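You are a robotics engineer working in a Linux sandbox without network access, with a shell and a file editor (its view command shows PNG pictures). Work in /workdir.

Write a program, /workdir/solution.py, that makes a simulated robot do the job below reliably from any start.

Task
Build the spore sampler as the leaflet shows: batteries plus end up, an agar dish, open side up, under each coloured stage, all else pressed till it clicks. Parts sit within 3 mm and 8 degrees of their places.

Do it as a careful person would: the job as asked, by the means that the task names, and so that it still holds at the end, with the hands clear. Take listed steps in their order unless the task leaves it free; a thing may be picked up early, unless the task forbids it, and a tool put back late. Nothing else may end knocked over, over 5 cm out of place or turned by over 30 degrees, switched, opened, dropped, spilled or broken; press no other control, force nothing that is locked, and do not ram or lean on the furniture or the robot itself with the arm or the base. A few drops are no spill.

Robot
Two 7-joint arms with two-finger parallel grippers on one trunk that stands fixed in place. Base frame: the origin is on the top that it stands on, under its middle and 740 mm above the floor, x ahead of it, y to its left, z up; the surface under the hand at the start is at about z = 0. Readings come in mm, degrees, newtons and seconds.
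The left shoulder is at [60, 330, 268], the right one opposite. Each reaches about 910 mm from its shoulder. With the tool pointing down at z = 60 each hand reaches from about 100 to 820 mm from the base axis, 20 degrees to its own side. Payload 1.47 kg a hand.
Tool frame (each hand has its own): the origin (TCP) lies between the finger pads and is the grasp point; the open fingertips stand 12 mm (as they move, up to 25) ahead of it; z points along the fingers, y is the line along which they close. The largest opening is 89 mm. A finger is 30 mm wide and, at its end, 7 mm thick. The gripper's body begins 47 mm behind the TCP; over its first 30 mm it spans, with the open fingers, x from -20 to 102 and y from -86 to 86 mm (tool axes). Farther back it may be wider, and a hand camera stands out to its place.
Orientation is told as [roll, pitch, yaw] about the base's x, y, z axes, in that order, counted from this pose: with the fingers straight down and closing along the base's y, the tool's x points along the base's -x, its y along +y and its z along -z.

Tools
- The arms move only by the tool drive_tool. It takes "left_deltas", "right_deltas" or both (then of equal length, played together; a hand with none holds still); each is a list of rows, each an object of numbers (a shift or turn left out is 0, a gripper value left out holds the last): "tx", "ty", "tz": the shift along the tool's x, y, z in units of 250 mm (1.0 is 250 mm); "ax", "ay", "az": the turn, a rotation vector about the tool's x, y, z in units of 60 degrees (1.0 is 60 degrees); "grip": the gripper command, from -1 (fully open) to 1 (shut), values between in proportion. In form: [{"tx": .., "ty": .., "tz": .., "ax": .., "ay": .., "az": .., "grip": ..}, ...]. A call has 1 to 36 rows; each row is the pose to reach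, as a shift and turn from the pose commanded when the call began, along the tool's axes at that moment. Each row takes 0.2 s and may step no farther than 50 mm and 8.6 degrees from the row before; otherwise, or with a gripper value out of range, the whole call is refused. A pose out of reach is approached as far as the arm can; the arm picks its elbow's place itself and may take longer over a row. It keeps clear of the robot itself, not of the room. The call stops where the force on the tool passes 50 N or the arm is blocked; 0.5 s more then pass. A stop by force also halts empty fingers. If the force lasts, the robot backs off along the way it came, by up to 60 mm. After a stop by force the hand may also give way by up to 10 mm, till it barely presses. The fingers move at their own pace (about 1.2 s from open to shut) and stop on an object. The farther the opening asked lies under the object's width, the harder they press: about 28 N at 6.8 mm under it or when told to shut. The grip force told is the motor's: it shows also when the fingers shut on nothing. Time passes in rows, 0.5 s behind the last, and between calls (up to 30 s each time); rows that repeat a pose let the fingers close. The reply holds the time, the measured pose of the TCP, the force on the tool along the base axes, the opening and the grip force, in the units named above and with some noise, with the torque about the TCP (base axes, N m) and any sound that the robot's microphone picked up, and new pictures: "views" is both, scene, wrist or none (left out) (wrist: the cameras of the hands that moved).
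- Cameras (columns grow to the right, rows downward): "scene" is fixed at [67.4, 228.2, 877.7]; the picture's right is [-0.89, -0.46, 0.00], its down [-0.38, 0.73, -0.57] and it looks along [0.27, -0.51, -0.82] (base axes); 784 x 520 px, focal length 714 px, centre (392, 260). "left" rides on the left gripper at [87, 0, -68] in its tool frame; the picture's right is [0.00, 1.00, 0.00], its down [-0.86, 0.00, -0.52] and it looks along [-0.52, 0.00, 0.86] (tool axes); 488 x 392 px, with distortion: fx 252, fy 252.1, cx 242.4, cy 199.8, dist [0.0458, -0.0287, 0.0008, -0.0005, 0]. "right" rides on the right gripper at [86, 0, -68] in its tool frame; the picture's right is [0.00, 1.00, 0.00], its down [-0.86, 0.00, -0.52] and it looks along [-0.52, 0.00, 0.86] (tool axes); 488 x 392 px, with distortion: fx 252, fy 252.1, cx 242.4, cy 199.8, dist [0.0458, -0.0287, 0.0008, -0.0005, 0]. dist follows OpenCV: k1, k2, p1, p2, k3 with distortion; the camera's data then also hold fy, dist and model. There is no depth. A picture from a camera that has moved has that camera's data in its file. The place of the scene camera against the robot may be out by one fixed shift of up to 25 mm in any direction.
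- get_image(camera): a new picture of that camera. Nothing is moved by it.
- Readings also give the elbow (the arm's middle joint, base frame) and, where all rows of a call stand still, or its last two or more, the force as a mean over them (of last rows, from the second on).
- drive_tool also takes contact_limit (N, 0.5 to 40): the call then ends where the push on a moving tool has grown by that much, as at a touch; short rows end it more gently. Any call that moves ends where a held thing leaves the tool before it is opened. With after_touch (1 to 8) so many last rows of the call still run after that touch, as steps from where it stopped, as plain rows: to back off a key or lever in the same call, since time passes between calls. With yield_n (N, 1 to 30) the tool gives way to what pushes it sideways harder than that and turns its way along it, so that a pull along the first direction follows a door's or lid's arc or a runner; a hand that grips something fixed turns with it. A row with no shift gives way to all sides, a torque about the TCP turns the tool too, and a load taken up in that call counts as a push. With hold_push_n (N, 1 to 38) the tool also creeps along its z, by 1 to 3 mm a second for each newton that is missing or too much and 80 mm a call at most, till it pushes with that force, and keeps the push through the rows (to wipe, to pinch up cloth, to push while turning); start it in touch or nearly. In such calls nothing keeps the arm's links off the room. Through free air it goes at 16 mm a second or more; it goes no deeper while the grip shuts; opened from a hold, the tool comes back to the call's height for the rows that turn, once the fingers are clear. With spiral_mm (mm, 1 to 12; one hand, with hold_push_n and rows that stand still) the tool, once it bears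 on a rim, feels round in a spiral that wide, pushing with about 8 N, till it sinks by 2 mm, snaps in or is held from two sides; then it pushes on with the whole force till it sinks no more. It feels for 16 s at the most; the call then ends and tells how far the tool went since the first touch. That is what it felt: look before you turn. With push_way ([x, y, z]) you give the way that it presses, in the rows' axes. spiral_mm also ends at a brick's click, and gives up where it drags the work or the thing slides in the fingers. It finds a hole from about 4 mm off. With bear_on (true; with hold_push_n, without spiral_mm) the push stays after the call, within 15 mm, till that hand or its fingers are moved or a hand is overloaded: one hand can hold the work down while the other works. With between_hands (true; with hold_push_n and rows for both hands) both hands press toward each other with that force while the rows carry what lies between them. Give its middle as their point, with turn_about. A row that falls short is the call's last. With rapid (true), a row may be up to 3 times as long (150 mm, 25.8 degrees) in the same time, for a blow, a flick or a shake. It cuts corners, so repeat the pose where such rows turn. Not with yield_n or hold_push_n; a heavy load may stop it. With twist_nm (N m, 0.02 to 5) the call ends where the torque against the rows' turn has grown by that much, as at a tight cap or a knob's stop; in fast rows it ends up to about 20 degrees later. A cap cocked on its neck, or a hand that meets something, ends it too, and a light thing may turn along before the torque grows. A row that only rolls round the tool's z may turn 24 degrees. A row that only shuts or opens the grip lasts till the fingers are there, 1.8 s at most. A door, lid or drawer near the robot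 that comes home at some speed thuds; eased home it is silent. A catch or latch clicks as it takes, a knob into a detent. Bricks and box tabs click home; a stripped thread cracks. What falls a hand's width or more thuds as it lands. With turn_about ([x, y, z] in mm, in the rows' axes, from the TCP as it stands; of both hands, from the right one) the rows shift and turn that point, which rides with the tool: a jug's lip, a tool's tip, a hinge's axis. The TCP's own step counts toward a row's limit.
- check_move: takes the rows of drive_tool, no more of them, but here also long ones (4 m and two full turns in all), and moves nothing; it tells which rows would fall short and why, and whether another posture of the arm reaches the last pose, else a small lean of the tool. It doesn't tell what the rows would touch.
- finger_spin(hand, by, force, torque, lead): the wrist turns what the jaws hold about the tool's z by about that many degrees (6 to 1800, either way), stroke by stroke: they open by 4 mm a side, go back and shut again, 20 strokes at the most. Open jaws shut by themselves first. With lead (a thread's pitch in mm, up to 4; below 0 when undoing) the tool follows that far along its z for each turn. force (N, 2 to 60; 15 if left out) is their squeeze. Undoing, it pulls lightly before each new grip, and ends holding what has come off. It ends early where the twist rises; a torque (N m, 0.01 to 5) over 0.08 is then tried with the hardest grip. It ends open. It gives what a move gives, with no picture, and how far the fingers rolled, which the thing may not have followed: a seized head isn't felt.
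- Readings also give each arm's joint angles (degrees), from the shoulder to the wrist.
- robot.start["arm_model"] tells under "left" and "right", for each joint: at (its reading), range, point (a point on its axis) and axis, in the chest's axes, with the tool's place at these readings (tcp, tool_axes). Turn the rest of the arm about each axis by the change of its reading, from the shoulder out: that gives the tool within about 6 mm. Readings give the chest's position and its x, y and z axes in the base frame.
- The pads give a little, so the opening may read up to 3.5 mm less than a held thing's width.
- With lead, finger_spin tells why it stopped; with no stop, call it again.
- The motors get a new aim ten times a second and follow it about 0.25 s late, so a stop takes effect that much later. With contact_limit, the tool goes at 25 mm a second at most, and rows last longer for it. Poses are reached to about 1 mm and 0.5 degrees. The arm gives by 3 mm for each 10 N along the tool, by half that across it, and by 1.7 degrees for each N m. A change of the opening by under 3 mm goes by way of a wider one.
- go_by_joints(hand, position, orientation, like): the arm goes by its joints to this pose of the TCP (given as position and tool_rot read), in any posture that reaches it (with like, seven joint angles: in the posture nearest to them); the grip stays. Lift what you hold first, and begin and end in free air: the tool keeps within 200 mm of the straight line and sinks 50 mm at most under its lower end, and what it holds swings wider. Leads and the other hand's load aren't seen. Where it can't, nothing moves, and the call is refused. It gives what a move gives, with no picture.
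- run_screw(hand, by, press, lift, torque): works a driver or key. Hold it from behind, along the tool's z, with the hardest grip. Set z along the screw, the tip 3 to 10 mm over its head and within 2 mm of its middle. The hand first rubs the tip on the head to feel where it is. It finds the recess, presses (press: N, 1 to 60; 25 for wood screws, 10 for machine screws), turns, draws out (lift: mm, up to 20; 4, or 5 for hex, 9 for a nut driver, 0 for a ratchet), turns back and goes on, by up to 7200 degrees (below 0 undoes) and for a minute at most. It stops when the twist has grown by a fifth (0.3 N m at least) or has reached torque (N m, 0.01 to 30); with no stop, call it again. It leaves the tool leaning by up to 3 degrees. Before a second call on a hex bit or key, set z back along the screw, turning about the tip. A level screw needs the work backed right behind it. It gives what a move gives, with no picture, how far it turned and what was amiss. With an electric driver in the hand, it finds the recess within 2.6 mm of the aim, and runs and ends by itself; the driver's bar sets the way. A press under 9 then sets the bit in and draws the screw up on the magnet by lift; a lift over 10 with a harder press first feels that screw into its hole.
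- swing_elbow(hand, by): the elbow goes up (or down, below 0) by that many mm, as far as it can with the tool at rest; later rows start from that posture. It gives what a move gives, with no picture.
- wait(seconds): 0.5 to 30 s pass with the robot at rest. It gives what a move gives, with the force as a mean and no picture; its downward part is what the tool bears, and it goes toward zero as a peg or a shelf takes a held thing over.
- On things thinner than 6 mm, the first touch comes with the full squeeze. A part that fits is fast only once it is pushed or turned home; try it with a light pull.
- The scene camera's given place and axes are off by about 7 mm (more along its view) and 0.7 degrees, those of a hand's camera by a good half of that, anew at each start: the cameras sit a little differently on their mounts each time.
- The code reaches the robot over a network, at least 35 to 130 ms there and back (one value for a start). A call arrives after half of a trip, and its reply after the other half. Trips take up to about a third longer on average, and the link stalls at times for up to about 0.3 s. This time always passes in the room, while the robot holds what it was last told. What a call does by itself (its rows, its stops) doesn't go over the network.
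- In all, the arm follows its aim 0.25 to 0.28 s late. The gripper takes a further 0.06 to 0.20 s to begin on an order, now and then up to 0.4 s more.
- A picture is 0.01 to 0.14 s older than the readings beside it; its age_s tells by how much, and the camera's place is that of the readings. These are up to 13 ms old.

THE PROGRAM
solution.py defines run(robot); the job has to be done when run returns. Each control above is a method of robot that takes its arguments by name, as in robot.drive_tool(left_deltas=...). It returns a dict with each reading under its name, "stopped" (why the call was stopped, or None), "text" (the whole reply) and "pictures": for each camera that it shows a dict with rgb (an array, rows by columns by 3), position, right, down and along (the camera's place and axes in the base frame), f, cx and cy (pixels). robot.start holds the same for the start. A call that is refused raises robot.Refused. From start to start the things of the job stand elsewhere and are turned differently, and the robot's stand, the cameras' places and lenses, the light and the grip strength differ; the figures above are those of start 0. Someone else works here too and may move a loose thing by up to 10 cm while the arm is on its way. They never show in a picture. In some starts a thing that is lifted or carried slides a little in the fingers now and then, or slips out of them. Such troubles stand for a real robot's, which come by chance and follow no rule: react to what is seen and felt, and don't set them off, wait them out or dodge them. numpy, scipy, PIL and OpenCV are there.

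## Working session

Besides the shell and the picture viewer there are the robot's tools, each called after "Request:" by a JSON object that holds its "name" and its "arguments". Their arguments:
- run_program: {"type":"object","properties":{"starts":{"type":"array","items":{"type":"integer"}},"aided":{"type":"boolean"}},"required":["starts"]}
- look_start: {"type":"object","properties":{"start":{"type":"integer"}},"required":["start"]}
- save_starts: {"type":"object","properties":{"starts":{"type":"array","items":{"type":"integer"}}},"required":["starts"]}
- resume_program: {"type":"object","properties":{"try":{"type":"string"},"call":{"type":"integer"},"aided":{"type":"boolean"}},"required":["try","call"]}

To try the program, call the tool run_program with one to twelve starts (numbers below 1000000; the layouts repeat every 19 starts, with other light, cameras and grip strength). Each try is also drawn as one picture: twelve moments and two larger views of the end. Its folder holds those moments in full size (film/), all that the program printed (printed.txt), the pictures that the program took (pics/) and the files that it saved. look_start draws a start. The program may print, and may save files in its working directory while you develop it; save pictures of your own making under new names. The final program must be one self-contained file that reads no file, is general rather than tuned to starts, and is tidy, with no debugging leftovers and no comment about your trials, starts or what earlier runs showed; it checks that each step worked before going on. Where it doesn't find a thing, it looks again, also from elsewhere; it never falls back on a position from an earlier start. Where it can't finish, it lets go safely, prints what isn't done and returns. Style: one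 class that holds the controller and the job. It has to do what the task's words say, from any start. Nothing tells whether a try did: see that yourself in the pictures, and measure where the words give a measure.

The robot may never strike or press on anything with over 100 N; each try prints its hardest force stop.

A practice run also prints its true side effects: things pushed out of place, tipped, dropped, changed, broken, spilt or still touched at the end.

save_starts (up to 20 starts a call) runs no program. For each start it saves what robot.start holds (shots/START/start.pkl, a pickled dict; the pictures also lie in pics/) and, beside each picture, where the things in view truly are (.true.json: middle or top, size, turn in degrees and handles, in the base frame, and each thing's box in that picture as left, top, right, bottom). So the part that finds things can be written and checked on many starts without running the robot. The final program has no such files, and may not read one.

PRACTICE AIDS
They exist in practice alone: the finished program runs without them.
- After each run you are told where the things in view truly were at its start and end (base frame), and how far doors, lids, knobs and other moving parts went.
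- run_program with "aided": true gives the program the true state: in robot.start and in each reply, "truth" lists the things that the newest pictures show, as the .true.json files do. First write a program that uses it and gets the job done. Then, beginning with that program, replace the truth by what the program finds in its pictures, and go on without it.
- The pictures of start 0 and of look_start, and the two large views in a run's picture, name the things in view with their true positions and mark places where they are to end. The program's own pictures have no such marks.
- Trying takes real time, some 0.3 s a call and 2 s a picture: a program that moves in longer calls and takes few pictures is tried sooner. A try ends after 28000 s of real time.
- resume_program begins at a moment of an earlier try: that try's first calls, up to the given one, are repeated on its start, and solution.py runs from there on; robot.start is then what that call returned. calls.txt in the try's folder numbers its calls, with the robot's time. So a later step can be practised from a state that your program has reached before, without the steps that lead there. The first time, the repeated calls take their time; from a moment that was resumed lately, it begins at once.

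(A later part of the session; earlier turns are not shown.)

```bash
cd /workdir; cat src/30_vision.py src/35_find.py
```

```text
    # ------------------------------------------------------------------ pictures
    def view_of(self, hand, picture):
        """A picture freed of distortion, with the state of the hand that took it."""
        lens = np.array([[picture["f"], 0, picture["cx"]],
                         [0, picture.get("fy", picture["f"]), picture["cy"]], [0, 0, 1]], float)
        rgb = np.asarray(picture["rgb"], np.uint8)
        maps = cv2.initUndistortRectifyMap(lens, np.array(picture.get("dist", [0] * 5), float),
                                           None, lens, rgb.shape[1::-1], cv2.CV_32FC1)
        u, _, v = np.linalg.svd(np.array([picture[k] for k in ("right", "down", "along")], float).T)
        held = self.held[hand] and self.in_room(hand)
        return Record(rgb=cv2.remap(rgb, *maps, cv2.INTER_CUBIC, borderMode=cv2.BORDER_REPLICATE),
                      lens=lens, place=np.array(picture["position"], float), axes=u @ v, hand=hand,
                      tool=self.pose(hand), opening=self.opening(hand), held=held, layers={})

    def snap(self, hand):
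        return self.view_of(hand, self.listen(self.robot.get_image(camera=hand))["pictures"][hand])

    def camera(self, view):
        mount = self.mount[view.hand]
        return view.place + view.axes @ mount[:3], view.axes @ spin(mount[3:])

    def project(self, view, points):
        """Pixels and depths of points."""
        eye, axes = self.camera(view)
        p = (points - eye) @ (view.lens @ axes.T).T
        return p[..., :2] / np.maximum(p[..., 2:], 1), p[..., 2]

    def layer(self, view, name):
        """A map of the picture: where it is free of the hand, its edges, or one colour."""
        if name not in view.layers:
            make = dict(free=self.free_map, edges=self.edge_map, contours=self.contours).get(name)
            view.layers[name] = make(view) if make else self.colour_map(view, name)
        return view.layers[name]

    def free_map(self, view):
        free = np.zeros(view.rgb.shape[:2], np.uint8)
        free[7:-7, 7:-7] = 1
        position, axes = view.tool
        lumps = [position + box @ axes.T for box in finger_boxes(view.opening)]
        if view.held:
            lumps.append(view.held.place + view.held.shape.hull @ view.held.axes.T)
        for lump in lumps:
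            hull = cv2.convexHull(self.project(view, lump)[0].clip(-3000, 3000).astype(np.int32))
            cv2.fillConvexPoly(free, hull, 0)
            cv2.polylines(free, [hull], True, 0, 8 if self.mount[view.hand].any() else 36)
        return free

    @staticmethod
    def edge_map(view):
        """Each pixel's edge direction at twice its angle, longer for a clearer edge."""
        image = cv2.GaussianBlur(np.sqrt(view.rgb.astype(np.float32) + 10) * 20, None, 0.7)
        gx, gy = (cv2.Sobel(image, -1, i, 1 - i, scale=0.125) for i in (1, 0))
        xx, yy, xy = (cv2.transform(p, np.ones((1, 3))) for p in (gx * gx, gy * gy, gx * gy))
        return cv2.GaussianBlur(np.dstack([xx - yy, 2 * xy]) / (xx + yy + 30)[..., None], None, 0.7)

    def contours(self, view):
        """The pixels on sharp edges, and for each a pixel farther along its edge."""
        image = cv2.GaussianBlur((np.sqrt(view.rgb + 10.0) * 15.5).astype(np.uint8), None, 0.7)
        rows, columns = np.nonzero(cv2.Canny(image, 12, 24, L2gradient=True) & self.layer(view, "free"))
        across = np.arctan2(*self.layer(view, "edges")[rows, columns, ::-1].T) / 2
        pixels = np.c_[columns, rows, np.ones(len(rows))]
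        return np.stack([pixels, pixels + np.c_[-np.sin(across), np.cos(across), 0 * across]])

    def colour_map(self, view, name):
        if name == "busy":
            return (np.linalg.norm(self.layer(view, "edges"), axis=2) > 0.4).astype(np.uint8)
        if name.startswith("near "):
            return cv2.dilate(self.layer(view, name[5:]), np.ones((11, 11)))
        if "hsv" not in view.layers:
            view.layers["hsv"] = cv2.split(cv2.cvtColor(view.rgb, cv2.COLOR_RGB2HSV_FULL))
        hue, saturation, value = view.layers["hsv"]
        middle_hue, tolerance, *limits = COLOURS[name]
        near = np.abs((np.arange(256) * 360 / 256 - middle_hue + 180) % 360 - 180) <= tolerance
        least_s, most_s, least_v, most_v = (int(255 * limit) for limit in limits)
        return (near[hue] & (saturation >= least_s) & (saturation <= most_s)
                & (value >= least_v) & (value <= most_v)).astype(np.uint8)

    @staticmethod
    def pick(image, pixels):
        """The map's values at these pixels; those of its border for pixels beyond it."""
        at = (pixels + 0.5).astype(int)
        return image[at[..., 1].clip(0, image.shape[0] - 1), at[..., 0].clip(0, image.shape[1] - 1)]

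    # ------------------------------------------------------------------ edge fitting
    def in_sight(self, view, thing, points, grazing, screens=None):
        """Which points of a thing, given in its own axes, neither it nor a screen hides."""
        rays = unit((self.camera(view)[0] - thing.place) @ thing.axes - points)
        steps = np.array([1.5, 3, 5, 8, 12, 17, 23, 30, 40, 55])
        depth = thing.shape.distance(points[:, None] + rays[:, None] * steps[:, None])
        seen = (depth > np.minimum(grazing * steps, 1) - 0.4).all(1)
        if screens is not None and len(screens):
            probes = points[seen, None] + rays[seen, None] * np.arange(4, 200, 14)[:, None]
            seen[seen] = gaps(thing.place + probes @ thing.axes.T, screens).min(1) > 0
        return seen

    def edges_seen(self, view, thing, screens=None):
        """The edges that a thing shows in a view: points, pixels and normals in the picture."""
        eye = (self.camera(view)[0] - thing.place) @ thing.axes
        rims = [thing.shape.edges[:0]]
        for (r0, z0), (r1, z1) in thing.shape.walls:
            cosine = (r0 + (r1 - r0) / (z1 - z0) * (eye[2] - z0)) / (np.hypot(*eye[:2]) + 1e-9)
            for side in (-1, 1) if abs(cosine) < 0.95 else ():
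                a = np.arctan2(eye[1], eye[0]) + side * np.arccos(cosine)
                out = np.array([np.cos(a), np.sin(a), 0])
                rims.append(stroke(r0 * out + z0 * UP, r1 * out + z1 * UP))
        edges = np.vstack([thing.shape.edges, *rims])
        grazing = np.where(np.arange(len(edges)) < len(thing.shape.edges), 0.06, 0)[:, None]
        edges = edges[self.in_sight(view, thing, edges[:, :3], grazing, screens)]
        points = thing.place + edges[:, :3] @ thing.axes.T
        pixels, depth = self.project(view, points)
        ahead = self.project(view, points + edges[:, 3:] @ thing.axes.T)[0] - pixels
        good = (np.linalg.norm(ahead, axis=1) * depth > 0.35 * view.lens[0, 0]) & (depth > 20)
        return points[good], pixels[good], unit(ahead[good, ::-1] * (1, -1))

    @staticmethod
    def edge_offsets(view, pixels, normals, reach):
        """How far along its normal the clearest near edge lies from each pixel, and its weight."""
        steps = np.arange(-reach - 1.5, reach + 1.6, 0.5)
        across = pixels[:, None] + steps[:, None] * normals[:, None]
        strip = sum(cv2.remap(view.rgb, (across + side * normals[:, None, ::-1] * (1, -1))
                              .astype(np.float32), None, cv2.INTER_CUBIC).astype(np.float32)
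                    for side in (-1, 0, 1)) / 3
        slope = np.sqrt(((strip[:, 2:] - strip[:, :-2]) ** 2).mean(2))
        before, here, after = slope[:, :-2], slope[:, 1:-1], slope[:, 2:]
        merit = (here >= before) * (here > after) * np.sqrt(here)
        merit *= np.exp(-(steps[2:-2] / reach) ** 2)
        at = np.arange(len(pixels)), merit.argmax(1)
        bend = np.minimum(before[at] - 2 * here[at] + after[at], -1e-6)
        offsets = steps[2:-2][at[1]] + np.clip(0.25 * (before[at] - after[at]) / bend, -0.3, 0.3)
        return offsets, (merit[at] > 0) * np.clip(here[at] / 8 - 0.3, 0, 1)

    def fit(self, thing, views, slack, reaches=(4, 3, 2, 1.5), frame=np.eye(3), calibrate=False):
        """A copy of the thing, moved till its edges lie on those of the pictures.

        slack tells how far it may be off along and about the frame's axes. With
        calibrate, the mount of the camera that took the views is fitted as well.
        """
        thing = Record(**vars(thing))
        screens = self.screens(thing)
        stiffness = 1 / np.r_[slack, [6, 6, 6, 1, 1, 1] if calibrate else []].clip(1e-3) ** 2
        moved = np.r_[np.zeros(6), self.mount[views[0].hand] if calibrate else []]
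        for reach in reaches:
            rows, offsets, weights = [np.zeros((0, len(moved)))], [[]], [[]]
            pivot = middle(thing)
            for view in views:
                points, pixels, normals = self.edges_seen(view, thing, screens)
                usable = self.usable(view, thing, pixels)
                if not usable.any():
                    continue
                points, pixels, normals = points[usable], pixels[usable], normals[usable]
                eye, axes = self.camera(view)
                pull = np.c_[normals, -(normals * pixels).sum(1)] @ view.lens @ axes.T
                pull /= ((points - eye) @ axes[:, 2])[:, None]
                columns = [pull @ frame, np.radians(np.cross(points - pivot, pull)) @ frame]
                if calibrate:
                    columns += [-pull @ axes, -np.radians(np.cross(points - eye, pull)) @ axes]
                offset, weight = self.edge_offsets(view, pixels, normals, reach)
                rows, offsets, weights = rows + [np.hstack(columns)], offsets + [offset], weights + [weight]
            rows, offsets, weights = np.vstack(rows), np.hstack(offsets), np.hstack(weights)
            step, misses = np.zeros(len(moved)), 0.3 * offsets
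            for _ in range(4):
                weighted = rows.T * weights / (1 + (3.5 * misses / reach) ** 2)
                step = np.linalg.solve(weighted @ rows + np.diag(stiffness),
                                       weighted @ offsets - stiffness * moved)
                misses = offsets - rows @ step
            moved += step
            twist = spin(frame @ step[3:6])
            thing.place = pivot + frame @ step[:3] + twist @ (thing.place - pivot)
            thing.axes = twist @ thing.axes
            if calibrate:
                self.mount[views[0].hand] = moved[6:].copy()
        thing.match = (weights * (np.abs(misses) < 0.7)).sum() / max(len(misses), 20)
        return thing

    def usable(self, view, thing, pixels):
        """Which of a thing's pixels lie in the picture, and not behind the hand."""
        if thing.hand == view.hand:
            return ((pixels > 7) & (pixels < np.array(view.rgb.shape[1::-1]) - 8)).all(-1)
        return self.pick(self.layer(view, "free"), pixels) > 0

    # ------------------------------------------------------------------ finding things
    def screens(self, thing):
        """The blocks of the other things near one, which may hide it."""
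        near = [blocks_of(other) for other in [self.base, *self.parts]
                if other and other.tag is not thing.tag and not thing.hand
                and np.linalg.norm((other.place - thing.place)[:2]) < 150]
        return grown(np.vstack(near), -1) if near else None

    def overhead(self, views, colour, level):
        """Maps of one level: the share of the views that show the colour there, and their count."""
        total = 0
        for view in views:
            eye, axes = self.camera(view)
            cells = np.c_[CELL * np.eye(3)[:, :2], np.r_[MAP_CORNER, level] - eye]
            free = self.layer(view, "free")
            both = cv2.warpPerspective(
                np.dstack([self.layer(view, colour) & free, free]), view.lens @ axes.T @ cells,
                MAP_SIZE, flags=cv2.WARP_INVERSE_MAP | cv2.INTER_NEAREST)
            near = cv2.circle(np.zeros(both.shape[:2], np.uint8), cell_of(eye), int(RANGE / CELL), 1, -1)
            total = total + both * near[..., None]
        shown, count = cv2.split(total.astype(np.float32))
        return shown / (count + 0.3), count

    def votes(self, views, level, distance):
        """A map of one level: how much edge lies at this distance round each spot, facing it."""
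        total = np.zeros(MAP_SIZE[::-1], np.float32)
        for view in views:
            eye, axes = self.camera(view)
            rays = self.layer(view, "contours") @ np.linalg.inv(view.lens).T @ axes.T
            here, ahead = rays[..., :2] * (level - eye[2]) / np.minimum(rays[..., 2:], -1e-3)
            near = np.hypot(*here.T) < RANGE
            here, along = here[near] + eye[:2], (ahead - here)[near]
            for side in (-distance, distance):
                at = np.array(cell_of(here + unit(along[:, ::-1]) * (side, -side)))
                inside = ((at >= 0) & (at < np.c_[list(MAP_SIZE)])).all(0)
                np.add.at(total, tuple(at[::-1, inside]), np.hypot(*along[inside].T).clip(0, 2.5))
        return cv2.GaussianBlur(total, None, 0.9)

    def spots(self, views, colour, level, radii):
        """The likeliest places of an outline of these half sizes, with this colour within."""
        share, seen = self.overhead(views, colour, level)
        votes = {radius: self.votes(views, level, radius) for radius in radii}
        merit = np.sqrt(votes[radii[0]] * votes[radii[1]]) / (seen + 1.5)
        merit -= cv2.GaussianBlur(merit, None, 4)
        merit *= 0.1 + cv2.GaussianBlur(share, None, 0.5 * min(radii) / CELL)
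        peaks = (merit == cv2.dilate(merit, np.ones((9, 9)))) & (merit > 0)
        return MAP_SPOTS[peaks][np.argsort(-merit[peaks])[:200]]

    @staticmethod
    def clear_of(spots, level, blocks):
        return spots[gaps(np.c_[spots, np.full(len(spots), level)], blocks) > 3]

    def best_views(self, views, point, count):
        """The nearest views that show the point."""
        seen = [(self.project(view, point), view) for view in views]
        seen = [(depth * (1 + (np.linalg.norm(pixel - view.lens[:2, 2]) / 260) ** 4), i)
                for i, ((pixel, depth), view) in enumerate(seen)
                if depth > 50 and self.pick(self.layer(view, "free"), pixel)]
        return [views[i] for _, i in sorted(seen)[:count]]

    def likeness(self, thing, views, shifts=np.zeros((1, 3))):
        """How well the pictures show the thing's edges and colours, for each shift of it."""
        sums = np.zeros((4, len(shifts)))
        screens = self.screens(thing)
        for view in views:
            points, _, normals = self.edges_seen(view, thing, screens)
            doubled = np.c_[normals[:, 0] ** 2 - normals[:, 1] ** 2, 2 * normals.prod(1)]
            at = self.project(view, points + shifts[:, None])[0]
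            usable = self.usable(view, thing, at)
            agreement = (self.pick(self.layer(view, "edges"), at) * doubled).sum(-1)
            sums[:2] += (agreement * usable).sum(1), usable.sum(1)
            for colour, points in thing.shape.paint.items():
                points = points[self.in_sight(view, thing, points, 0.15, screens)]
                at = self.project(view, thing.place + points @ thing.axes.T + shifts[:, None])[0]
                usable = self.usable(view, thing, at)
                sums[2:] += (self.pick(self.layer(view, colour), at) * usable).sum(1), usable.sum(1)
        likeness = sums[0] / (sums[1] + 10) * (sums[2] + 2) / (sums[3] + 4)
        return likeness, likeness * np.sqrt(sums[1]) * (1 if thing.axes[2, 2] > 0.7 else 0.87)

    @staticmethod
    def stances(shape):
        """The ways that a thing may be turned where it rests: the usual ones, then the others."""
        def ways(lean, step, axis=(0, 1, 0), end=360):
            return list(turn(UP, np.arange(0, end, step)) @ turn(axis, lean))

        if shape is BASE:
            return [ways(0, 4)]
        if not shape.radius:
            return [ways(0, 9, end=180) + ways(14, 12) + ways(10, 12, (1, 0, 0)),
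                    ways(90, 9, end=180) + ways(90, 9, (1, 0, 0), 180)]
        return [ways(0, 360) + ways(180, 360) + ways(18, 60),
                ways(90, 15) + ways(123, 20) * (shape is SHAPES["cone"]),
                ways(38, 30) + ways(62, 24) + ways(155, 45)]

    def search(self, shape, spot, views, floor, effort):
        """The best account of the pictures by a thing of this shape near the spot."""
        views = self.best_views(views, np.r_[spot[:2], floor + shape.height / 2], 1 if shape is BASE else 4)
        shifts = patch(*[np.arange(-12, 13, 3)] * 2, 0)
        slack = [9, 9, 15, 0, 0, 5] if shape is BASE else [4, 4, 3, 8, 8, 8]
        best = None
        for stances in self.stances(shape)[:effort] if views else ():
            guesses = []
            for axes in stances:
                place = spot[:2] - axes[:2, 2] * shape.height / 2
                guess = thing_at(shape, np.r_[place, floor - (shape.hull @ axes[2]).min()], axes)
                evidence = self.likeness(guess, views, shifts)[1]
                guess.place += shifts[evidence.argmax()]
                guesses.append((evidence.max(), guess))
            for _, guess in sorted(guesses, key=lambda pair: -pair[0])[:3]:
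                found = self.judged(self.fit(guess, views, slack, (5, 3, 2, 1.5)), views)
                best = found if not best or found.evidence > best.evidence else best
            if best.likeness > SURE:
                break
        return best

    def judged(self, thing, views):
        thing.likeness, thing.evidence = (score[0] for score in self.likeness(thing, views))
        return thing

    def ground(self, point):
        """The height of what a loose thing at this point would rest on."""
        under = [blocks_of(thing)[0] for thing in (self.board, self.base) if thing]
        return max([row[6] for row in under if gaps(np.r_[point[:2], row[6]], row[None]) <= 0.01] + [0])

    def taken(self, shape):
        """Where a missing part of this shape can't be."""
        known = [part for part in self.parts if not part.seated or part.shape is shape]
        return np.vstack([self.fixtures, *map(blocks_of, known)])

    def find_base(self, views):
        """The base, sought by its steel ring."""
        colour, level, *radii = BASE.sign
        for spot in self.clear_of(self.spots(views, colour, level + 7, radii), 5, self.fixtures)[:12]:
            base = self.search(BASE, spot, views, 0, 1)
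            if base and base.likeness > 0.5:
                return base
        return None

    def find_fixtures(self, views):
        """Map the board with its block, the leaflet behind it and the cloths."""
        wood = self.overhead(views, "wood", 9)[0]
        inner, outer = (cv2.blur(wood, (int(340 / CELL) + k, int(634 / CELL) + k)) for k in (0, 10))
        at = np.unravel_index((inner - 0.9 * outer).argmax(), wood.shape)
        self.board = self.fit(thing_at(BOARD, np.r_[MAP_SPOTS[at], 0], np.eye(3)), views,
                              [20, 20, 0, 0, 0, 3], (12, 8, 4, 2))
        place, axes = self.board.place, self.board.axes
        leaflet = thing_at(LEAFLET, place + axes @ (173.5, 0, 8), axes @ turn((0, 1, 0), 30.6))
        shifts = patch(np.arange(-6, 19, 3), np.arange(-150, 151, 3), 0)
        leaflet.place += shifts[self.likeness(leaflet, views, shifts)[1].argmax()]
        leaflet = self.fit(leaflet, views, [5, 5, 0, 0, 0, 3], (8, 5, 3, 2))
        yaw = np.degrees(np.arctan2(-leaflet.axes[0, 1], leaflet.axes[1, 1]))
        x, y, _ = leaflet.place + turn(UP, yaw) @ (-3, 0, 0)
        self.fixtures = np.vstack([
            *[block(*row) for row in STAND], block(x + 90, y, 90, 210, 2, 0, 268, yaw, 0.59),
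            block(*(place + axes @ (-98, -10, 0))[:2], 19, 19, 0, 0, 26)])
        cloth = cv2.blur(self.overhead(views, "dyed", 25)[0], (5, 5)) > 0.45
        depth = cv2.distanceTransform(cloth.astype(np.uint8), cv2.DIST_L2, 3) * CELL
        cores = (depth > 42) & (gaps(np.dstack([MAP_SPOTS, depth * 0 + 25]), self.fixtures) > 0)
        cores[np.arange(len(cores)) % 5 > 0] = cores[:, np.arange(cores.shape[1]) % 5 > 0] = False
        self.cloths = np.vstack([self.fixtures[:0], *[
            block(*spot, 0, 0, r - 4, 0, 55) for spot, r in zip(MAP_SPOTS[cores], depth[cores])]])

    def missing(self):
        """How many parts of each kind are at no known place."""
        known = self.parts + [part for part in self.held.values() if part]
        return COUNTS - Counter(kind for kind in SHAPES for part in known if part.shape is SHAPES[kind])

    def leads(self, kind, views, effort):
        """Spots where a missing part of this kind may be, each with the height that it would rest at."""
        shape, count = SHAPES[kind], self.missing()[kind] + effort
        colour, level, *radii = shape.sign
        lying = next(iter(shape.paint)), shape.radius or radii[0], (shape.radius or radii[1], shape.height / 2)
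        taken, deck = self.taken(shape), self.base.place[2] + BASE.height
        leads = []
        for colour, level, radii in [(colour, level, radii), lying][:effort]:
            spots = self.spots(views, colour, level + 4.5, radii)
            spots = self.clear_of(spots, 10, np.vstack([taken, blocks_of(self.base)]))
            leads += [(spot, self.ground(spot)) for spot in spots[:count]]
            if self.seat is not None:
                spots = self.clear_of(self.spots(views, colour, deck + level, radii), deck + 5, taken)
                leads += [(spot, deck) for spot in spots[:count] if self.ground(spot) > deck - 1]
        return leads + ([] if self.seat is None else [(self.seat, self.seat[2])])

    def find_parts(self, views):
        """Add the missing parts, as far as the pictures show them."""
        for effort in (1, 3) if views else ():
            for kind, wanted in self.missing().items():
                shape, found = SHAPES[kind], []
                for spot, floor in self.leads(kind, views, effort):
                    if sum(part.likeness > SURE + 0.1 * (effort > 1) for part in found) < wanted:
                        part = self.search(shape, spot, views, floor, effort)
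                        if part and lowest(part) > floor - 4 - BOARD.height * (floor == BOARD.height):
                            found.append(part)
                for part in sorted(found, key=lambda part: -part.likeness):
                    sure = part.likeness > SURE and part.match > SURE and tilt(part) < 25
                    likely = effort > 1 and min(part.likeness, part.match) > 0.3
                    refuted = part.likeness < 0.55 and among(part, self.phantoms)
                    free = gaps(middle(part), self.taken(shape)) > 3
                    if kind in self.missing() and (sure or likely) and free and not refuted:
                        self.parts.append(self.settled(part))

    def settled(self, part):
        """The part, set level on the ground if it is nearly so."""
        ground, rims = self.ground(part.place), part.place + part.shape.hull @ part.axes.T
        astride = len({self.ground(point) for point in rims[::max(1, len(rims) // 30)]}) > 1
        if tilt(part) < (4 if astride else 12) and abs(part.place[2] - ground) < 5:
            return changed(part, place=np.r_[middle(part)[:2], ground], axes=turn(UP, heading(part.axes[:, 0])))
        if part.shape.radius:
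            return changed(part, axes=turn(UP, heading(part.axes[:, 2])) @ turn((0, 1, 0), tilt(part)))
        return part

    def forget(self, part):
        self.parts = [other for other in self.parts if other.tag is not part.tag]

    def remember(self, part):
        self.forget(part)
        self.parts.append(part)
```

```bash
cd /workdir; cat src/40_plan.py src/50_look.py; cat dev_tail.py
```

```text
    # ------------------------------------------------------------------ planning
    def in_room(self, hand):
        """The part in a hand, as it lies in the room."""
        return from_axes(self.held[hand], *self.pose(hand))

    def body(self, hand, q, openings, load=None):
        """Balls that enclose the hand, its load, the wrist and the forearm, for rows of joint angles."""
        points, _, axes = self.forward(hand, q)
        balls = np.vstack([hand_balls(opening) for opening in openings])
        if load:
            hull = load.place + load.shape.hull[::max(1, len(load.shape.hull) // 40)] @ load.axes.T
            balls = np.vstack([balls, np.c_[hull, np.zeros(len(hull))]])
        arm = [np.linspace(points[:, 3], points[:, 5], 6, axis=1), points[:, 6:7]]
        centres = points[:, 7:] + balls[:, :3] @ axes.transpose(0, 2, 1)
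        return np.hstack([centres, *arm]), np.r_[balls[:, 3], [50] * 7]

    def arm_blocks(self, hand, q):
        """The room that the robot keeps free round its columns, and round this arm at these angles."""
        points, joints, _ = self.forward(hand, q)
        shoulder, elbow, inward = points[0, 0], points[0, 2], -SIDE[hand] * joints[0, 1]
        upper = np.linspace(shoulder, elbow, 4)[1:] + 75 * inward
        return np.vstack([
            *[block(*arm.shoulder[:2], 0, 0, 72, 0, 320) for arm in self.arms.values()],
            *[block(arm.shoulder[0] + 10, arm.shoulder[1], 0, 0, 75, 0, 80) for arm in self.arms.values()],
            block(*(shoulder + 57 * inward)[:2], 21, 0, 55, 180, 346, heading(inward)),
            *[block(x, y, 0, 0, 62, z - 62, z + 62)
              for x, y, z in np.vstack([upper, self.body(hand, q, [0])[0][0, -11:]])]])

    def surroundings(self, without=None):
        """All that a hand must keep off; loose parts with a margin."""
        things = [thing for thing in [self.base, *self.parts]
                  if thing and not (without and thing.tag is without.tag)]
        return np.vstack([self.fixtures, *[
            grown(blocks_of(thing), 0 if thing.seated or thing is self.base else 2) for thing in things]])

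    @staticmethod
    def room_for(centres, radii, blocks):
        """The gap between each ball and the nearest block, up to 40."""
        flat = centres.reshape(-1, 3)
        low, high = flat.min(0), flat.max(0)
        size = np.hypot(blocks[:, 2], blocks[:, 3]) + blocks[:, 4] + blocks[:, 8] * blocks[:, 6] + 95
        near = (np.abs(blocks[:, :2] - (low + high)[:2] / 2) < (high - low)[:2] / 2 + size[:, None]).all(1)
        return np.minimum(gaps(centres, blocks[near]) - radii, 40)

    def ways(self, hand, hold, target, openings, least=0.5):
        """The tool poses at which a part held so lies as the target does, the best first."""
        turns = np.arange(0, 360, 15 if target.shape.radius else 180)
        axes = target.axes @ turn(UP, turns) @ hold.axes.T
        positions = target.place - axes @ hold.place
        balls = np.vstack([hand_balls(opening) for opening in openings])
        centres, radii = positions[:, None] + balls[:, :3] @ axes.transpose(0, 2, 1), balls[:, 3]
        room = self.room_for(centres, radii, self.surroundings(target)) - 3 * (radii > 10)
        floor = np.minimum(self.room_for(centres, radii, blocks_of(self.board)), centres[..., 2] - radii).min(1)
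        cost = ((4 / (np.maximum(room, 0) + 2) ** 2).sum(1) + angle(axes[:, :, 2], -UP) / 10 + 2 * (floor < 1.2)
                + np.maximum(6 - self.room_for(centres, radii, self.cloths).min(1), 0) / 2)
        good = (axes[:, 2, 2] < 0) & (room.min(1) > least) & (floor > least)
        if not good.any():
            return []
        positions, axes, cost = positions[good], axes[good], cost[good]
        q, limits = self.inverse(hand, np.vstack([positions, positions + HOVER * UP]), np.vstack([axes, axes]))
        centres, radii = self.body(hand, q, openings[-1:])
        arm = np.minimum(self.room_for(centres, radii, self.parked[OTHER[hand]]).min(1),
                         self.room_for(centres[:, -7:], radii[-7:], self.surroundings(target)).min(1) - 8)
        limits, arm = limits.reshape(2, -1).min(0), arm.reshape(2, -1).min(0)
        cost += (np.maximum(25 - limits, 0) / 5 + np.maximum(12 - arm, 0) ** 2 / 25
                 + np.abs(q[:len(axes), 6] - self.joints(hand)[6]) / 200)
        for other, position, frame in self.failures:
            alike = (other == hand) & (np.linalg.norm(positions - position, axis=1) < 15)
            cost += alike * (angle(axes[:, :, 2], frame[:, 2]) < 12) * 3
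            limits[alike & (np.linalg.norm(turn_between(axes, frame), axis=1) < 25)] = 0
        return [Record(cost=cost[i], position=positions[i], axes=axes[i])
                for i in np.argsort(cost) if limits[i] > 1 and arm[i] > -3]

    @staticmethod
    def holds(part):
        """The ways to have a part between the fingers, in the tool's axes."""
        shape = part.shape
        leans = [(0, 0), *[(sign * lean, aside) for lean, aside in LEANS for sign in (1, -1)]]
        for (rank, (width, low, high)), (lean, aside) in product(enumerate(shape.grips), leans):
            tool = tool_axes(0 if rank else 90, lean)
            sine, cosine = np.abs(tool[2, ::2])
            depth = 4 * sine ** 4
            start = low + (15 - aside) * sine + depth * cosine
            touch = np.array([-aside * np.sign(tool[2, 0]), 0, fingertip(width) - depth])
            for level in np.arange(start, high - 3.99, 2.5)[:2 if 3 < tilt(part) < 45 else 1]:
                cost = 4 * rank + abs(lean) / 10 + max(0, 8 + level - high) + level - start
                yield changed(part, place=touch - tool.T @ (level * UP), axes=tool.T, width=width, cost=cost)
                if tilt(part) > 100 and width > 1.9 * shape.radius:
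                    axes = tool.T @ turn((1, 0, 0), 180)
                    yield changed(part, place=touch - axes @ ((high - level) * UP), axes=axes,
                                  width=width, cost=cost)
        if shape.height > 3 * shape.radius > 0 and abs(tilt(part) - 90) < 30:
            for aside, axes in product((0, -9, 9), turn((1, 0, 0), np.array([-90, 90]))):
                place = (aside, 0, fingertip(shape.height) - 5) - axes[:, 2] * shape.height / 2
                yield changed(part, place=place, axes=axes, width=shape.height, cost=12 + abs(aside) / 5)

    def grips(self, part):
        """The ways that either hand can take the part where it lies, the best first."""
        grips = []
        for hold, hand in product(self.holds(part), HANDS):
            for spare in 12, 7:
                for way in self.ways(hand, hold, part, (hold.width + 3 * part.seated, hold.width + spare))[:1]:
                    cost = hold.cost + way.cost + 2 * (hand != self.active) + 3 * (spare < 12)
                    grips.append(Record(cost=cost, hand=hand, hold=hold, opening=hold.width + spare, way=way))
                if grips and grips[-1].hold is hold and grips[-1].hand == hand:
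                    break
        return sorted(grips, key=lambda grip: grip.cost)

    def plan_move(self, grips, targets):
        """The best of these grips with which the part can be put at one of the targets."""
        best = None
        for grip in grips:
            width = grip.hold.width
            for target in targets if not best or grip.cost < best.cost else ():
                puts = self.ways(grip.hand, grip.hold, target, (width, width + RELEASE))
                if puts and (not best or grip.cost + puts[0].cost < best.cost):
                    best = changed(grip, cost=grip.cost + puts[0].cost, target=target)
                if puts:
                    break
        return best

    def is_free(self, hand, position, axes):
        """Whether the arm can stand at this pose, well clear of everything."""
        q, limits = self.inverse(hand, position, axes)
        centres, radii = self.body(hand, q, [self.opening(hand)], self.held[hand])
        blocks = np.vstack([self.surroundings(), self.parked[OTHER[hand]]])
        return (limits[0] > 2 and (centres[..., 2] - radii).min() > CRUISE - 8
                and self.room_for(centres, radii, blocks).min() > 20)

    def path_is_clear(self, hand, stops):
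        """Whether the arm keeps clear while its joints go straight through these stops."""
        q = np.vstack([np.linspace(a, b, 2 + int((np.abs(b - a) / (2, 2, 3, 3, 6, 6, 12)).max()))
                       for a, b in zip(stops, stops[1:])])
        centres, radii = self.body(hand, q, [self.opening(hand)], self.held[hand])
        other = self.arm_blocks(OTHER[hand], self.joints(OTHER[hand])[None])
        room = np.min([self.room_for(centres, radii, self.surroundings()), centres[..., 2] - radii - CRUISE + 15,
                       self.room_for(centres, radii, other) + 10], axis=(0, 2))
        return room.min() >= min(15, min(room[0], room[-1]) - 1) and room.min() > 5

    def exit_from(self, hand, pose, level, inward):
        """Stops that lead from a pose up to a level: straight up, or up and toward the shoulder."""
        point, axes = pose
        high = np.r_[point[:2], max(point[2], level)]
        if not inward:
            return [(high, axes)]
        out = (point - self.arms[hand].shoulder) * (1, 1, 0)
        return [(np.minimum(high, point + 30 * UP), axes), (high - out + 400 * unit(out), axes)]

    def travel(self, hand, position, axes):
        """Bring the tool to a pose in free air: up, across and down. Tells whether it got there."""
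        tries = 0
        for leave, arrive, level in product((False, True), (False, True), range(100, 440, 40)):
            start = self.aim[hand]
            stops = (self.exit_from(hand, start, level, leave)
                     + self.exit_from(hand, (position, axes), level, arrive)[::-1])
            q, limits = self.inverse(hand, *zip(*stops))
            lift = stops[0][0][2] > start[0][2]
            if not lift:
                q[0], limits[0] = self.joints(hand), 9
            if tries > 2 * (leave + arrive) or limits.min() < 0 or not self.path_is_clear(hand, q):
                continue
            stopped = (lift and self.drive(hand, stops[0][0])
                       or any(self.go(hand, *stop, angles) for stop, angles in zip(stops[1:], q[1:]))
                       or stops[-1][0][2] > position[2] and self.drive(hand, position))
            if not stopped or self.held[hand] and not self.in_fingers(hand):
                return not stopped
            tries += 1
        return False

    # ------------------------------------------------------------------ looking round
    def park(self, hand):
        return self.travel(hand, *park_pose(hand))

    def use(self, hand):
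        """Make way for this hand: the other one goes to its own side."""
        if self.active != hand:
            self.park(OTHER[hand])
            self.active = hand

    def look(self, hand, point, stands):
        """A list of one picture of the point, from the first stand (yaw, pitch, distance) in reach."""
        for yaw, pitch, distance in stands:
            axes = tool_axes(yaw, pitch)
            position = point - axes @ (CAMERA_PLACE + distance * CAMERA_AXIS)
            if self.is_free(hand, position, axes) and self.travel(hand, position, axes):
                return [self.snap(hand)]
        return []

    def look_round(self, hand, point, distance, count):
        """Pictures of a point from several sides."""
        self.use(hand)
        bearing = heading(point - self.arms[hand].shoulder)
        views = []
        for yaw, pitch in sorted(ROUND[:count], reverse=bool(self.joints(hand)[6] < 0)):
            views += self.look(hand, point, [(bearing + 180 + yaw, pitch + lean, distance + more)
                                             for more in (0, 60, 120) for lean in (0, 20, -15, 35)])
        return views

    def scan(self, hand, offset=0):
        """Pictures of this hand's side of the table, from above."""
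        self.use(hand)
        ys = np.arange(500, -101, -200) if hand == "left" else np.arange(-700, -299, 200)
        stands = [(SIDE[hand] * yaw, CAMERA_PITCH, 350) for yaw in (0, -20, 20, 45)]
        return [view for x, row in ((230, ys), (470, ys[::-1])) for y in row
                for view in self.look(hand, np.array([x - offset / 2, y + offset, 0]), stands)]

    def survey(self):
        """Find the base, calibrate the cameras on it, and map the table."""
        for hand in HANDS:
            self.drive(hand, np.r_[self.pose(hand)[0][:2], 360])
        views = []
        for offset in 0, 100, -60:
            views += self.scan("left", offset) + self.scan("right", offset)
            self.base = self.find_base(views)
            if self.base:
                break
        else:
            return False
        self.find_fixtures(views)
        for hand in HANDS[::-1]:
            views += self.look_round(hand, self.base.place + 46 * UP, 200, 6)
            own = [view for view in views if view.hand == hand]
            self.base = self.fit(self.base, own, [20, 20, 3, 0.1, 0.1, 10],
                                 (14, 10, 8, 6, 4, 3, 2, 1.5, 1.5), calibrate=True)
        for view in views:
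            view.layers = {}
        self.find_fixtures(views)
        self.find_parts(views)
        return True

    def shown(self, thing, view):
        """How many points of a thing's edges the picture should show."""
        return self.usable(view, thing, self.edges_seen(view, thing, self.screens(thing))[1]).sum()

    def gone(self, part, views):
        """Whether the pictures show the whole place of a part, and no such part there."""
        views = [view for view in self.best_views(views, middle(part), 2)
                 if np.linalg.norm(self.camera(view)[0] - part.place) < 420
                 and self.shown(part, view) > max(30, 0.85 * len(self.edges_seen(view, part)[0]))]
        shifts = patch(*[np.arange(-3, 3.1, 1.5)] * 2, 0)
        return bool(views) and max(self.likeness(part, [view], shifts)[0].max() for view in views) < 0.15

    def take_stock(self, views):
        """Strike off the parts that have left their places, and find the missing ones."""
        self.parts = [part for part in self.parts if part.seated or not self.gone(part, views)]
        known = len(self.parts)
        self.find_parts(views)
        return self.parts[known:]

    def seek(self, point):
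        """Look round a point for the missing parts, and over the whole table if they aren't there."""
        point = np.r_[point[:2], 20]
        near = [hand for hand in HANDS if np.linalg.norm(point - self.arms[hand].shoulder) < 680]
        hand = self.active if self.active in near else HANDS[int(point[1] < 0)]
        for part in self.take_stock(self.look_round(hand, point, 240, 4)):
            part.inspected = np.linalg.norm(part.place - point) < 80
        for offset in 0, 100:
            if self.missing():
                self.take_stock(self.scan(self.active, offset) + self.scan(OTHER[self.active], offset))

    def lose(self, part):
        self.forget(part)
        self.seek(middle(part))

    # ------------------------------------------------------------------ close looks
    def sight(self, thing, view, slack):
        """The thing where one picture shows it, not far from where it was."""
        return self.judged(self.fit(thing, [view], slack, (7, 5, 3, 2, 1.5)), [view])

    def confirm(self, part, view):
        """The part that the hand is over, unless it or a neighbour has been moved."""
        seen = self.sight(part, view, [4, 4, 0, 0, 0, 4])
        moved = [other for other in self.parts if not other.seated and other.tag is not part.tag
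                 and np.linalg.norm(other.place - part.place) < 200 and not among(other, self.doubted)
                 and self.gone(other, [view])]
        self.doubted += moved
        if seen.likeness < 0.25:
            self.phantoms.append(part)
            moved.append(part)
        if moved:
            for lost in moved:
                self.forget(lost)
            self.seek(middle(moved[-1]))
            return None
        self.remember(seen)
        return seen if np.linalg.norm(seen.place - part.place) < 4 else None

    def sits(self, hand, part):
        """Whether the part is seen on its seat, from where the hand is or else from all round."""
        for again in False, True:
            views = self.look_round(hand, middle(part), 200, 3) if again else [self.snap(hand)]
            seen = self.judged(self.fit(part, views, [2, 2, 1.5, 3, 3, 3], (6, 4, 3, 2, 1.5)), views)
            if seen.likeness > 0.15 and np.linalg.norm(seen.place - part.place) < 3 and tilt(seen) < 3.8:
                return True
        return False

    def sight_grip(self, hand):
        """Note how the part appears in the fingers before it is lifted.

        The part is set right across the line of sight only: along it, a picture tells less than is known.
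        """
        view, part = self.snap(hand), self.in_room(hand)
        seen = self.fit(part, [view], GRIP_SLACK, (4, 3, 2, 1.5), view.tool[1])
        ray, off = unit(middle(part) - self.camera(view)[0]), middle(seen) - middle(part)
        self.held[hand].place += ((off - ray * (off @ ray)) @ view.tool[1]) * (1, 0, 1)
        self.held[hand].appears = in_axes(seen, *view.tool)

    def sight_held(self, hand, view):
        """Follow the part if it has slid or turned in the fingers since the last picture."""
        position, axes = view.tool
        part = self.held[hand]
        before = from_axes(part.appears, position, axes)
        shifts = patch(np.arange(-12, 12.1, 1.2), 0, np.arange(-9, 15.1, 1.2)) @ axes.T
        guesses = []
        for twist in turn(axes[:, 1], np.arange(-25, 26, 5)):
            guess = displaced(before, 0, twist)
            evidence = self.likeness(guess, [view], shifts)[1]
            guesses.append((evidence.max(), displaced(guess, shifts[evidence.argmax()])))
        outcomes = []
        for guess in [before] + [guess for _, guess in sorted(guesses, key=lambda pair: -pair[0])[:5]]:
            seen = self.judged(self.fit(guess, [view], GRIP_SLACK, (4, 3, 2, 2, 1.5), axes), [view])
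            shift, twist = (middle(seen) - middle(before)) @ axes, axes.T @ seen.axes @ part.appears.axes.T
            slid = np.linalg.norm(shift) > 1.7 or angle(seen.axes[:, 2], before.axes[:, 2]) > 2.5
            outcome = changed(displaced(part, shift, twist), appears=in_axes(seen, position, axes)) if slid else part
            outcomes.append((seen.evidence * seen.match * (1 if slid else 1.25), outcome))
        self.held[hand] = max(outcomes, key=lambda pair: pair[0])[1]
        view.held = self.in_room(hand)

    def sight_seat(self, view, target):
        """Measure the base, and the stage under the target. Tells whether the base was there."""
        if self.shown(self.base, view) < 60:
            return True
        base = self.sight(self.base, view, [3, 3, 0.3, 0, 0, 2])
        if base.likeness < 0.35:
            views = self.look_round(view.hand, self.base.place + BASE.height * UP, 300, 3)
            return not self.follow_base(views) and self.travel(view.hand, *view.tool)
        self.move_base(base)
        for stage in self.stack_under(target.place)[-1:]:
            self.remember(self.sight(stage, view, [0.5, 0.5, 0.2, 0, 0, 0]))
        return True

    def follow_base(self, views):
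        """Find the base anew, near where it was. Tells whether it has been moved."""
        shifts = patch(*[np.arange(-120, 121, 3)] * 2, 0)
        guesses = []
        for twist in turn(UP, np.arange(-45, 46, 3)):
            guess = changed(self.base, axes=twist @ self.base.axes)
            evidence = self.likeness(guess, self.best_views(views, guess.place, 2), shifts)[1]
            guesses.append((evidence.max(), changed(guess, place=guess.place + shifts[evidence.argmax()])))
        base = max(guesses, key=lambda pair: pair[0])[1]
        base = self.judged(self.fit(base, views, [4, 4, 2, 0, 0, 3], (7, 5, 3, 2, 1.5)), views)
        moved = np.linalg.norm(base.place - self.base.place) + angle(base.axes[:, 0], self.base.axes[:, 0])
        if base.likeness > 0.35:
            self.move_base(base)
        return base.likeness > 0.35 and moved > 4

    def move_base(self, base):
        """Take the base, and all that is built on it, to be at a new place."""
        twist = base.axes @ self.base.axes.T
        self.parts = [changed(part, place=base.place + twist @ (part.place - self.base.place),
                              axes=twist @ part.axes) if part.seated else part for part in self.parts]
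        self.base = base

    def stack_under(self, place):
        """The stages, and the cone, that sit under a place; the topmost last."""
        return sorted((part for part in self.parts if part.seated and part.shape.tiers
                       and np.linalg.norm((part.place - place)[:2]) < 10), key=lambda part: part.place[2])

    def seat_for(self, part, foot):
        """The part as it is to sit; in the stack, that is on the stage under it."""
        place = self.base.place + self.base.axes @ foot
        for stage in self.stack_under(place)[-1:]:
            place[:2] = stage.place[:2]
        return changed(part, place=place, axes=self.base.axes, seated=True, hand=None)


import pickle, time, traceback
np.set_printoptions(precision=1, suppress=True, linewidth=200)
def _r(v): return np.round(np.asarray(v,float),1).tolist()
class Dev(SporeSampler):
    def __init__(s, robot):
        s.meta=[]; s.truth=robot.start.get('truth'); s.ncall=0; s.lines=[]; s.t=0; s.brief=[]; s.slips=0
        super().__init__(robot)
    def say(s,*a,brief=False):
        line='%d %.0fs '%(s.ncall,s.t)+' '.join(str(x) for x in a); s.lines.append(line)
        if brief: s.brief.append(line)
    def take(s, reply):
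        s.ncall+=1; s.t=reply.get('t',0); st=super().take(reply); h=s.active or 'left'
        if s.trace is not None: s.trace.append((s.pose(h)[0],s.force(h),reply.get('heard')))
        if s.t>s.limit: s.limit=1e9; raise TimeoutError('dev abort')
        if reply.get('heard') or (st and 'contact' not in str(st) and 'push' not in str(st)):
            s.say('  EV',reply.get('heard'),'|',str(st)[:110],'w',s.opening(h),brief=bool(reply.get('heard') not in ('snap',None,'') or (st and not s.quiet)))
        elif st: s.say('  stop',str(st)[:60],_r(s.pose(h)[0]))
        return st
    quiet=False; limit=2000
    def go(s,hand,position,axes,q):
        n=s.ncall; r=super().go(hand,position,axes,q)
        if r and n==s.ncall: s.ncall+=1; s.say('GO refused',hand,_r(position),r[:200],brief=True)
        return r
    def travel(s,hand,position,axes):
        t=time.process_time(); r=super().travel(hand,position,axes); t=time.process_time()-t
        if not r or t>2: s.say('travel',r,hand,_r(s.aim[hand][0]),'->',_r(position),'cpu %.1f'%t,brief=not r)
        return r
    def snap(s, hand):
        o=s.listen(s.robot.get_image(camera=hand)); s.ncall+=1; o.get('heard') and s.say('  EV pic',o['heard'],brief=True); p=o['pictures'][hand]; s.truth=o.get('truth')
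        v=s.view_of(hand,p); v.n=len(s.meta); v.truth=s.truth
        s.meta.append(dict(call=s.ncall,jpg=cv2.imencode('.png',v.rgb)[1],view={k:x for k,x in vars(v).items() if k not in('rgb','layers','held')},
            held=v.held and s.dump(v.held),mount={h:m.copy() for h,m in s.mount.items()},parts=[s.dump(p) for p in s.parts],base=s.base and s.dump(s.base),
            board=s.board and s.dump(s.board),fixtures=s.fixtures,cloths=s.cloths))
        return v
    def dump(s,t): return {k:(x.name if k=='shape' else id(x) if k=='tag' else x) for k,x in vars(t).items() if k!='appears'}
    def err(s,t,truth=None):
        key=t.shape.name.split()[0] if t.shape.name!='battery' else 'sampler battery'
        key={'battery':'cover'}.get(key,key)
        c=[u for u in (truth or s.truth or []) if key in u['name']]
        if not c: return ''
        m=t.place+t.axes[:,2]*(25.5 if t.shape is BASE else 13.5 if 'stage' in t.shape.name else t.shape.height/2)
        u=min(c,key=lambda u:np.linalg.norm(m-u['centre']))
        return 'ERR%s tilt%s'%(_r(m-u['centre']),u['tilt'])
    def desc(s,t): return '%s %s tilt %.1f like %.2f match %.2f %s'%(t.shape.name,_r(t.place),tilt(t),getattr(t,'likeness',-1),getattr(t,'match',-1),s.err(t))
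    def survey(s):
        r=super().survey()
        if r:
            s.say('survey base',_r(s.base.place),'yaw %.0f'%heading(s.base.axes[:,0]),'match %.2f'%s.base.match,'missing',dict(s.missing()),'cpu %.0f'%time.process_time(),brief=True)
            s.say('mounts',s.mount)
            for p in s.parts: s.say('  ',s.desc(p))
        return r
    def install(s,kind,foot):
        s.say('== install',kind); r=super().install(kind,foot)
        if not r: s.say('FAILED',kind,brief=True)
        return r
    def plan_for(s,part,foot,ahead=True):
        t=time.process_time(); p=super().plan_for(part,foot,ahead)
        if ahead: s.say('plan',part.shape.name,_r(part.place),'tilt %.0f'%tilt(part),p and '%s cost %.1f lean %.0f/%.0f w %.0f open %.0f seat %s'%(p.hand,p.cost,angle(p.hold.axes[:,2],-UP),angle(p.way.axes[:,2],-UP),p.hold.width,p.opening,p.target.seated),'cpu %.1f'%(time.process_time()-t),brief=not p or not p.target.seated)
        return p
    def sight(s,thing,view,slack):
        r=super().sight(thing,view,slack); s.say('  sight v%d'%view.n,s.desc(r),'moved',_r(r.place-thing.place)); return r
    def sight_held(s,hand,view):
        a=s.held[hand]; super().sight_held(hand,view); b=s.held[hand]; d=b.place-a.place; an=angle(a.axes[:,2],b.axes[:,2])
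        s.say('  held v%d'%view.n,s.desc(s.in_room(hand)),'change',_r(d),'%.1f deg'%an,brief=b is not a)
    def gone(s,part,views):
        r=super().gone(part,views)
        if r: s.say('  gone',[v.n for v in views],s.desc(part),brief=True)
        return r
    def seek(s,point):
        s.say('seek',_r(point),dict(s.missing()),brief=True); super().seek(point); s.say('seek done',dict(s.missing()),brief=bool(s.missing()))
    def take_stock(s,views):
        t=time.process_time(); r=super().take_stock(views)
        for p in r: s.say('  found',[views[0].n,views[-1].n],s.desc(p),'cpu %.0f'%(time.process_time()-t),brief=True)
        return r
    def grip(s,hand,part,width):
        r=super().grip(hand,part,width); s.say('  grip',r,'w',s.opening(hand),'at',_r(s.pose(hand)[0]),brief=not r); return r
    def lowered(s,f,hand,target):
        a=s.in_room(hand).place; s.quiet=True; r=f(hand,target); s.quiet=False
        s.say('  lower',target.shape.name,r,'from',_r(a-target.place),'to',_r(s.in_room(hand).place-target.place),'F',_r(s.force(hand)),'un',s.unclicked,brief=not r); return r
    def lower(s,hand,target): return s.lowered(super().lower,hand,target)
    def lower_on_stack(s,hand,target): return s.lowered(super().lower_on_stack,hand,target)
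    def press(s,hand,limit):
        p=s.pose(hand)[0]; o=unit((p-s.arms[hand].shoulder)*(1,1,0)); t=np.cross(UP,o)
        s.trace=[]; r=super().press(hand,limit); tr=s.trace; s.trace=None; f0=tr[0][1]
        s.say('  press',limit,'r%.0f b%.0f'%(np.linalg.norm((p-s.arms[hand].shoulder)[:2]),heading(o)),' '.join('%.1f(%.1f,%.1f)%.0f(%.1f,%.1f)%s'%(x[2]-s.z0,(x-p)@o,(x-p)@t,(f-f0)[2],(f-f0)@o,(f-f0)@t,'*'+h.replace(', ','+') if h else '') for x,f,h in tr[1:] if (f-f0)[2]>1 or h),'un',s.unclicked); return r
    def load(s,hand):
        r=super().load(hand)
        if s.quiet and s.trace is None: s.say('  load',_r(r[0]),_r(r[1]),_r(s.pose(hand)[0]))
        return r
    def press_home(s,hand,part,limits):
        s.z0=part.place[2]+part.shape.top+fingertip(PINCH); s.quiet=True; r=super().press_home(hand,part,limits); s.quiet=False
        s.say('  home',part.shape.name,r,'un',s.unclicked,brief=not r or s.unclicked); return r
    def push_down(s,part,limit):
        s.z0=part.place[2]; super().push_down(part,limit); s.say('  pushed',part.shape.name,s.active,'lean %.0f'%angle(s.aim[s.active][1][:,2],-UP),'un',s.unclicked,brief=True)
    def sight_grip(s,hand):
        a=s.held[hand].place.copy(); super().sight_grip(hand); b=s.held[hand]
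        s.say('  gripped v%d'%(len(s.meta)-1),s.desc(s.in_room(hand)),'change',_r(b.place-a),'appears',_r(middle(b.appears)-middle(b)),'%.1f deg'%angle(b.axes[:,2],b.appears.axes[:,2]))
    def listen(s,reply):
        h=str(reply.get('heard')); s.net+=h.count('snap')-h.count('pop'); s.pops+=h.count('pop'); return super().listen(reply)
    net=pops=0
    def drive(s,hand,position,*a,**k):
        r=super().drive(hand,position,*a,**k)
        if r=='fell short': s.say('  fell short',_r(s.pose(hand)[0]-position),s.state['text'][-200:],brief=True)
        if 'spiral_mm' in k: s.say('  spiral',str(r)[:90],s.state.get('heard'))
        return r
    def follow_base(s,views):
        r=super().follow_base(views); s.say('follow base',r,s.desc(s.last),brief=True); return r
    trace=None
    def judged(s,thing,views):
        r=super().judged(thing,views); s.last=r; return r
    def sits(s,hand,part):
        n=len(s.meta); r=super().sits(hand,part); s.say('  sits',r,'v%d'%n,s.desc(s.last),'off',_r(s.last.place-part.place),brief=not r or len(s.meta)>n+1); return r
def run(robot):
    s=Dev(robot)
    try: s.build(); s.say('END t %.0f net %d pops %d'%(s.t,s.net,s.pops),brief=True); print(s.brief[-1]); globals().get('extra',len)(s) if 'extra' in globals() else 0
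    except BaseException: s.say(traceback.format_exc()[-500:] if 'dev abort' not in traceback.format_exc() else 'ABORT',brief=True)
    open('log.txt','w').write('\n'.join(s.lines)+'\n')
    pickle.dump(dict(meta=s.meta,start={k:v for k,v in robot.start.items() if k!='pictures'}),open('meta.pkl','wb'))
    print('\n'.join(l[:130] for l in s.brief[1:] if 'force on the tool changed' not in l)[:500]); print('t %.0f calls %d pics %d cpu %.0f net %d pops %d'%(s.t,s.ncall,len(s.meta),time.process_time(),s.net,s.pops))
```

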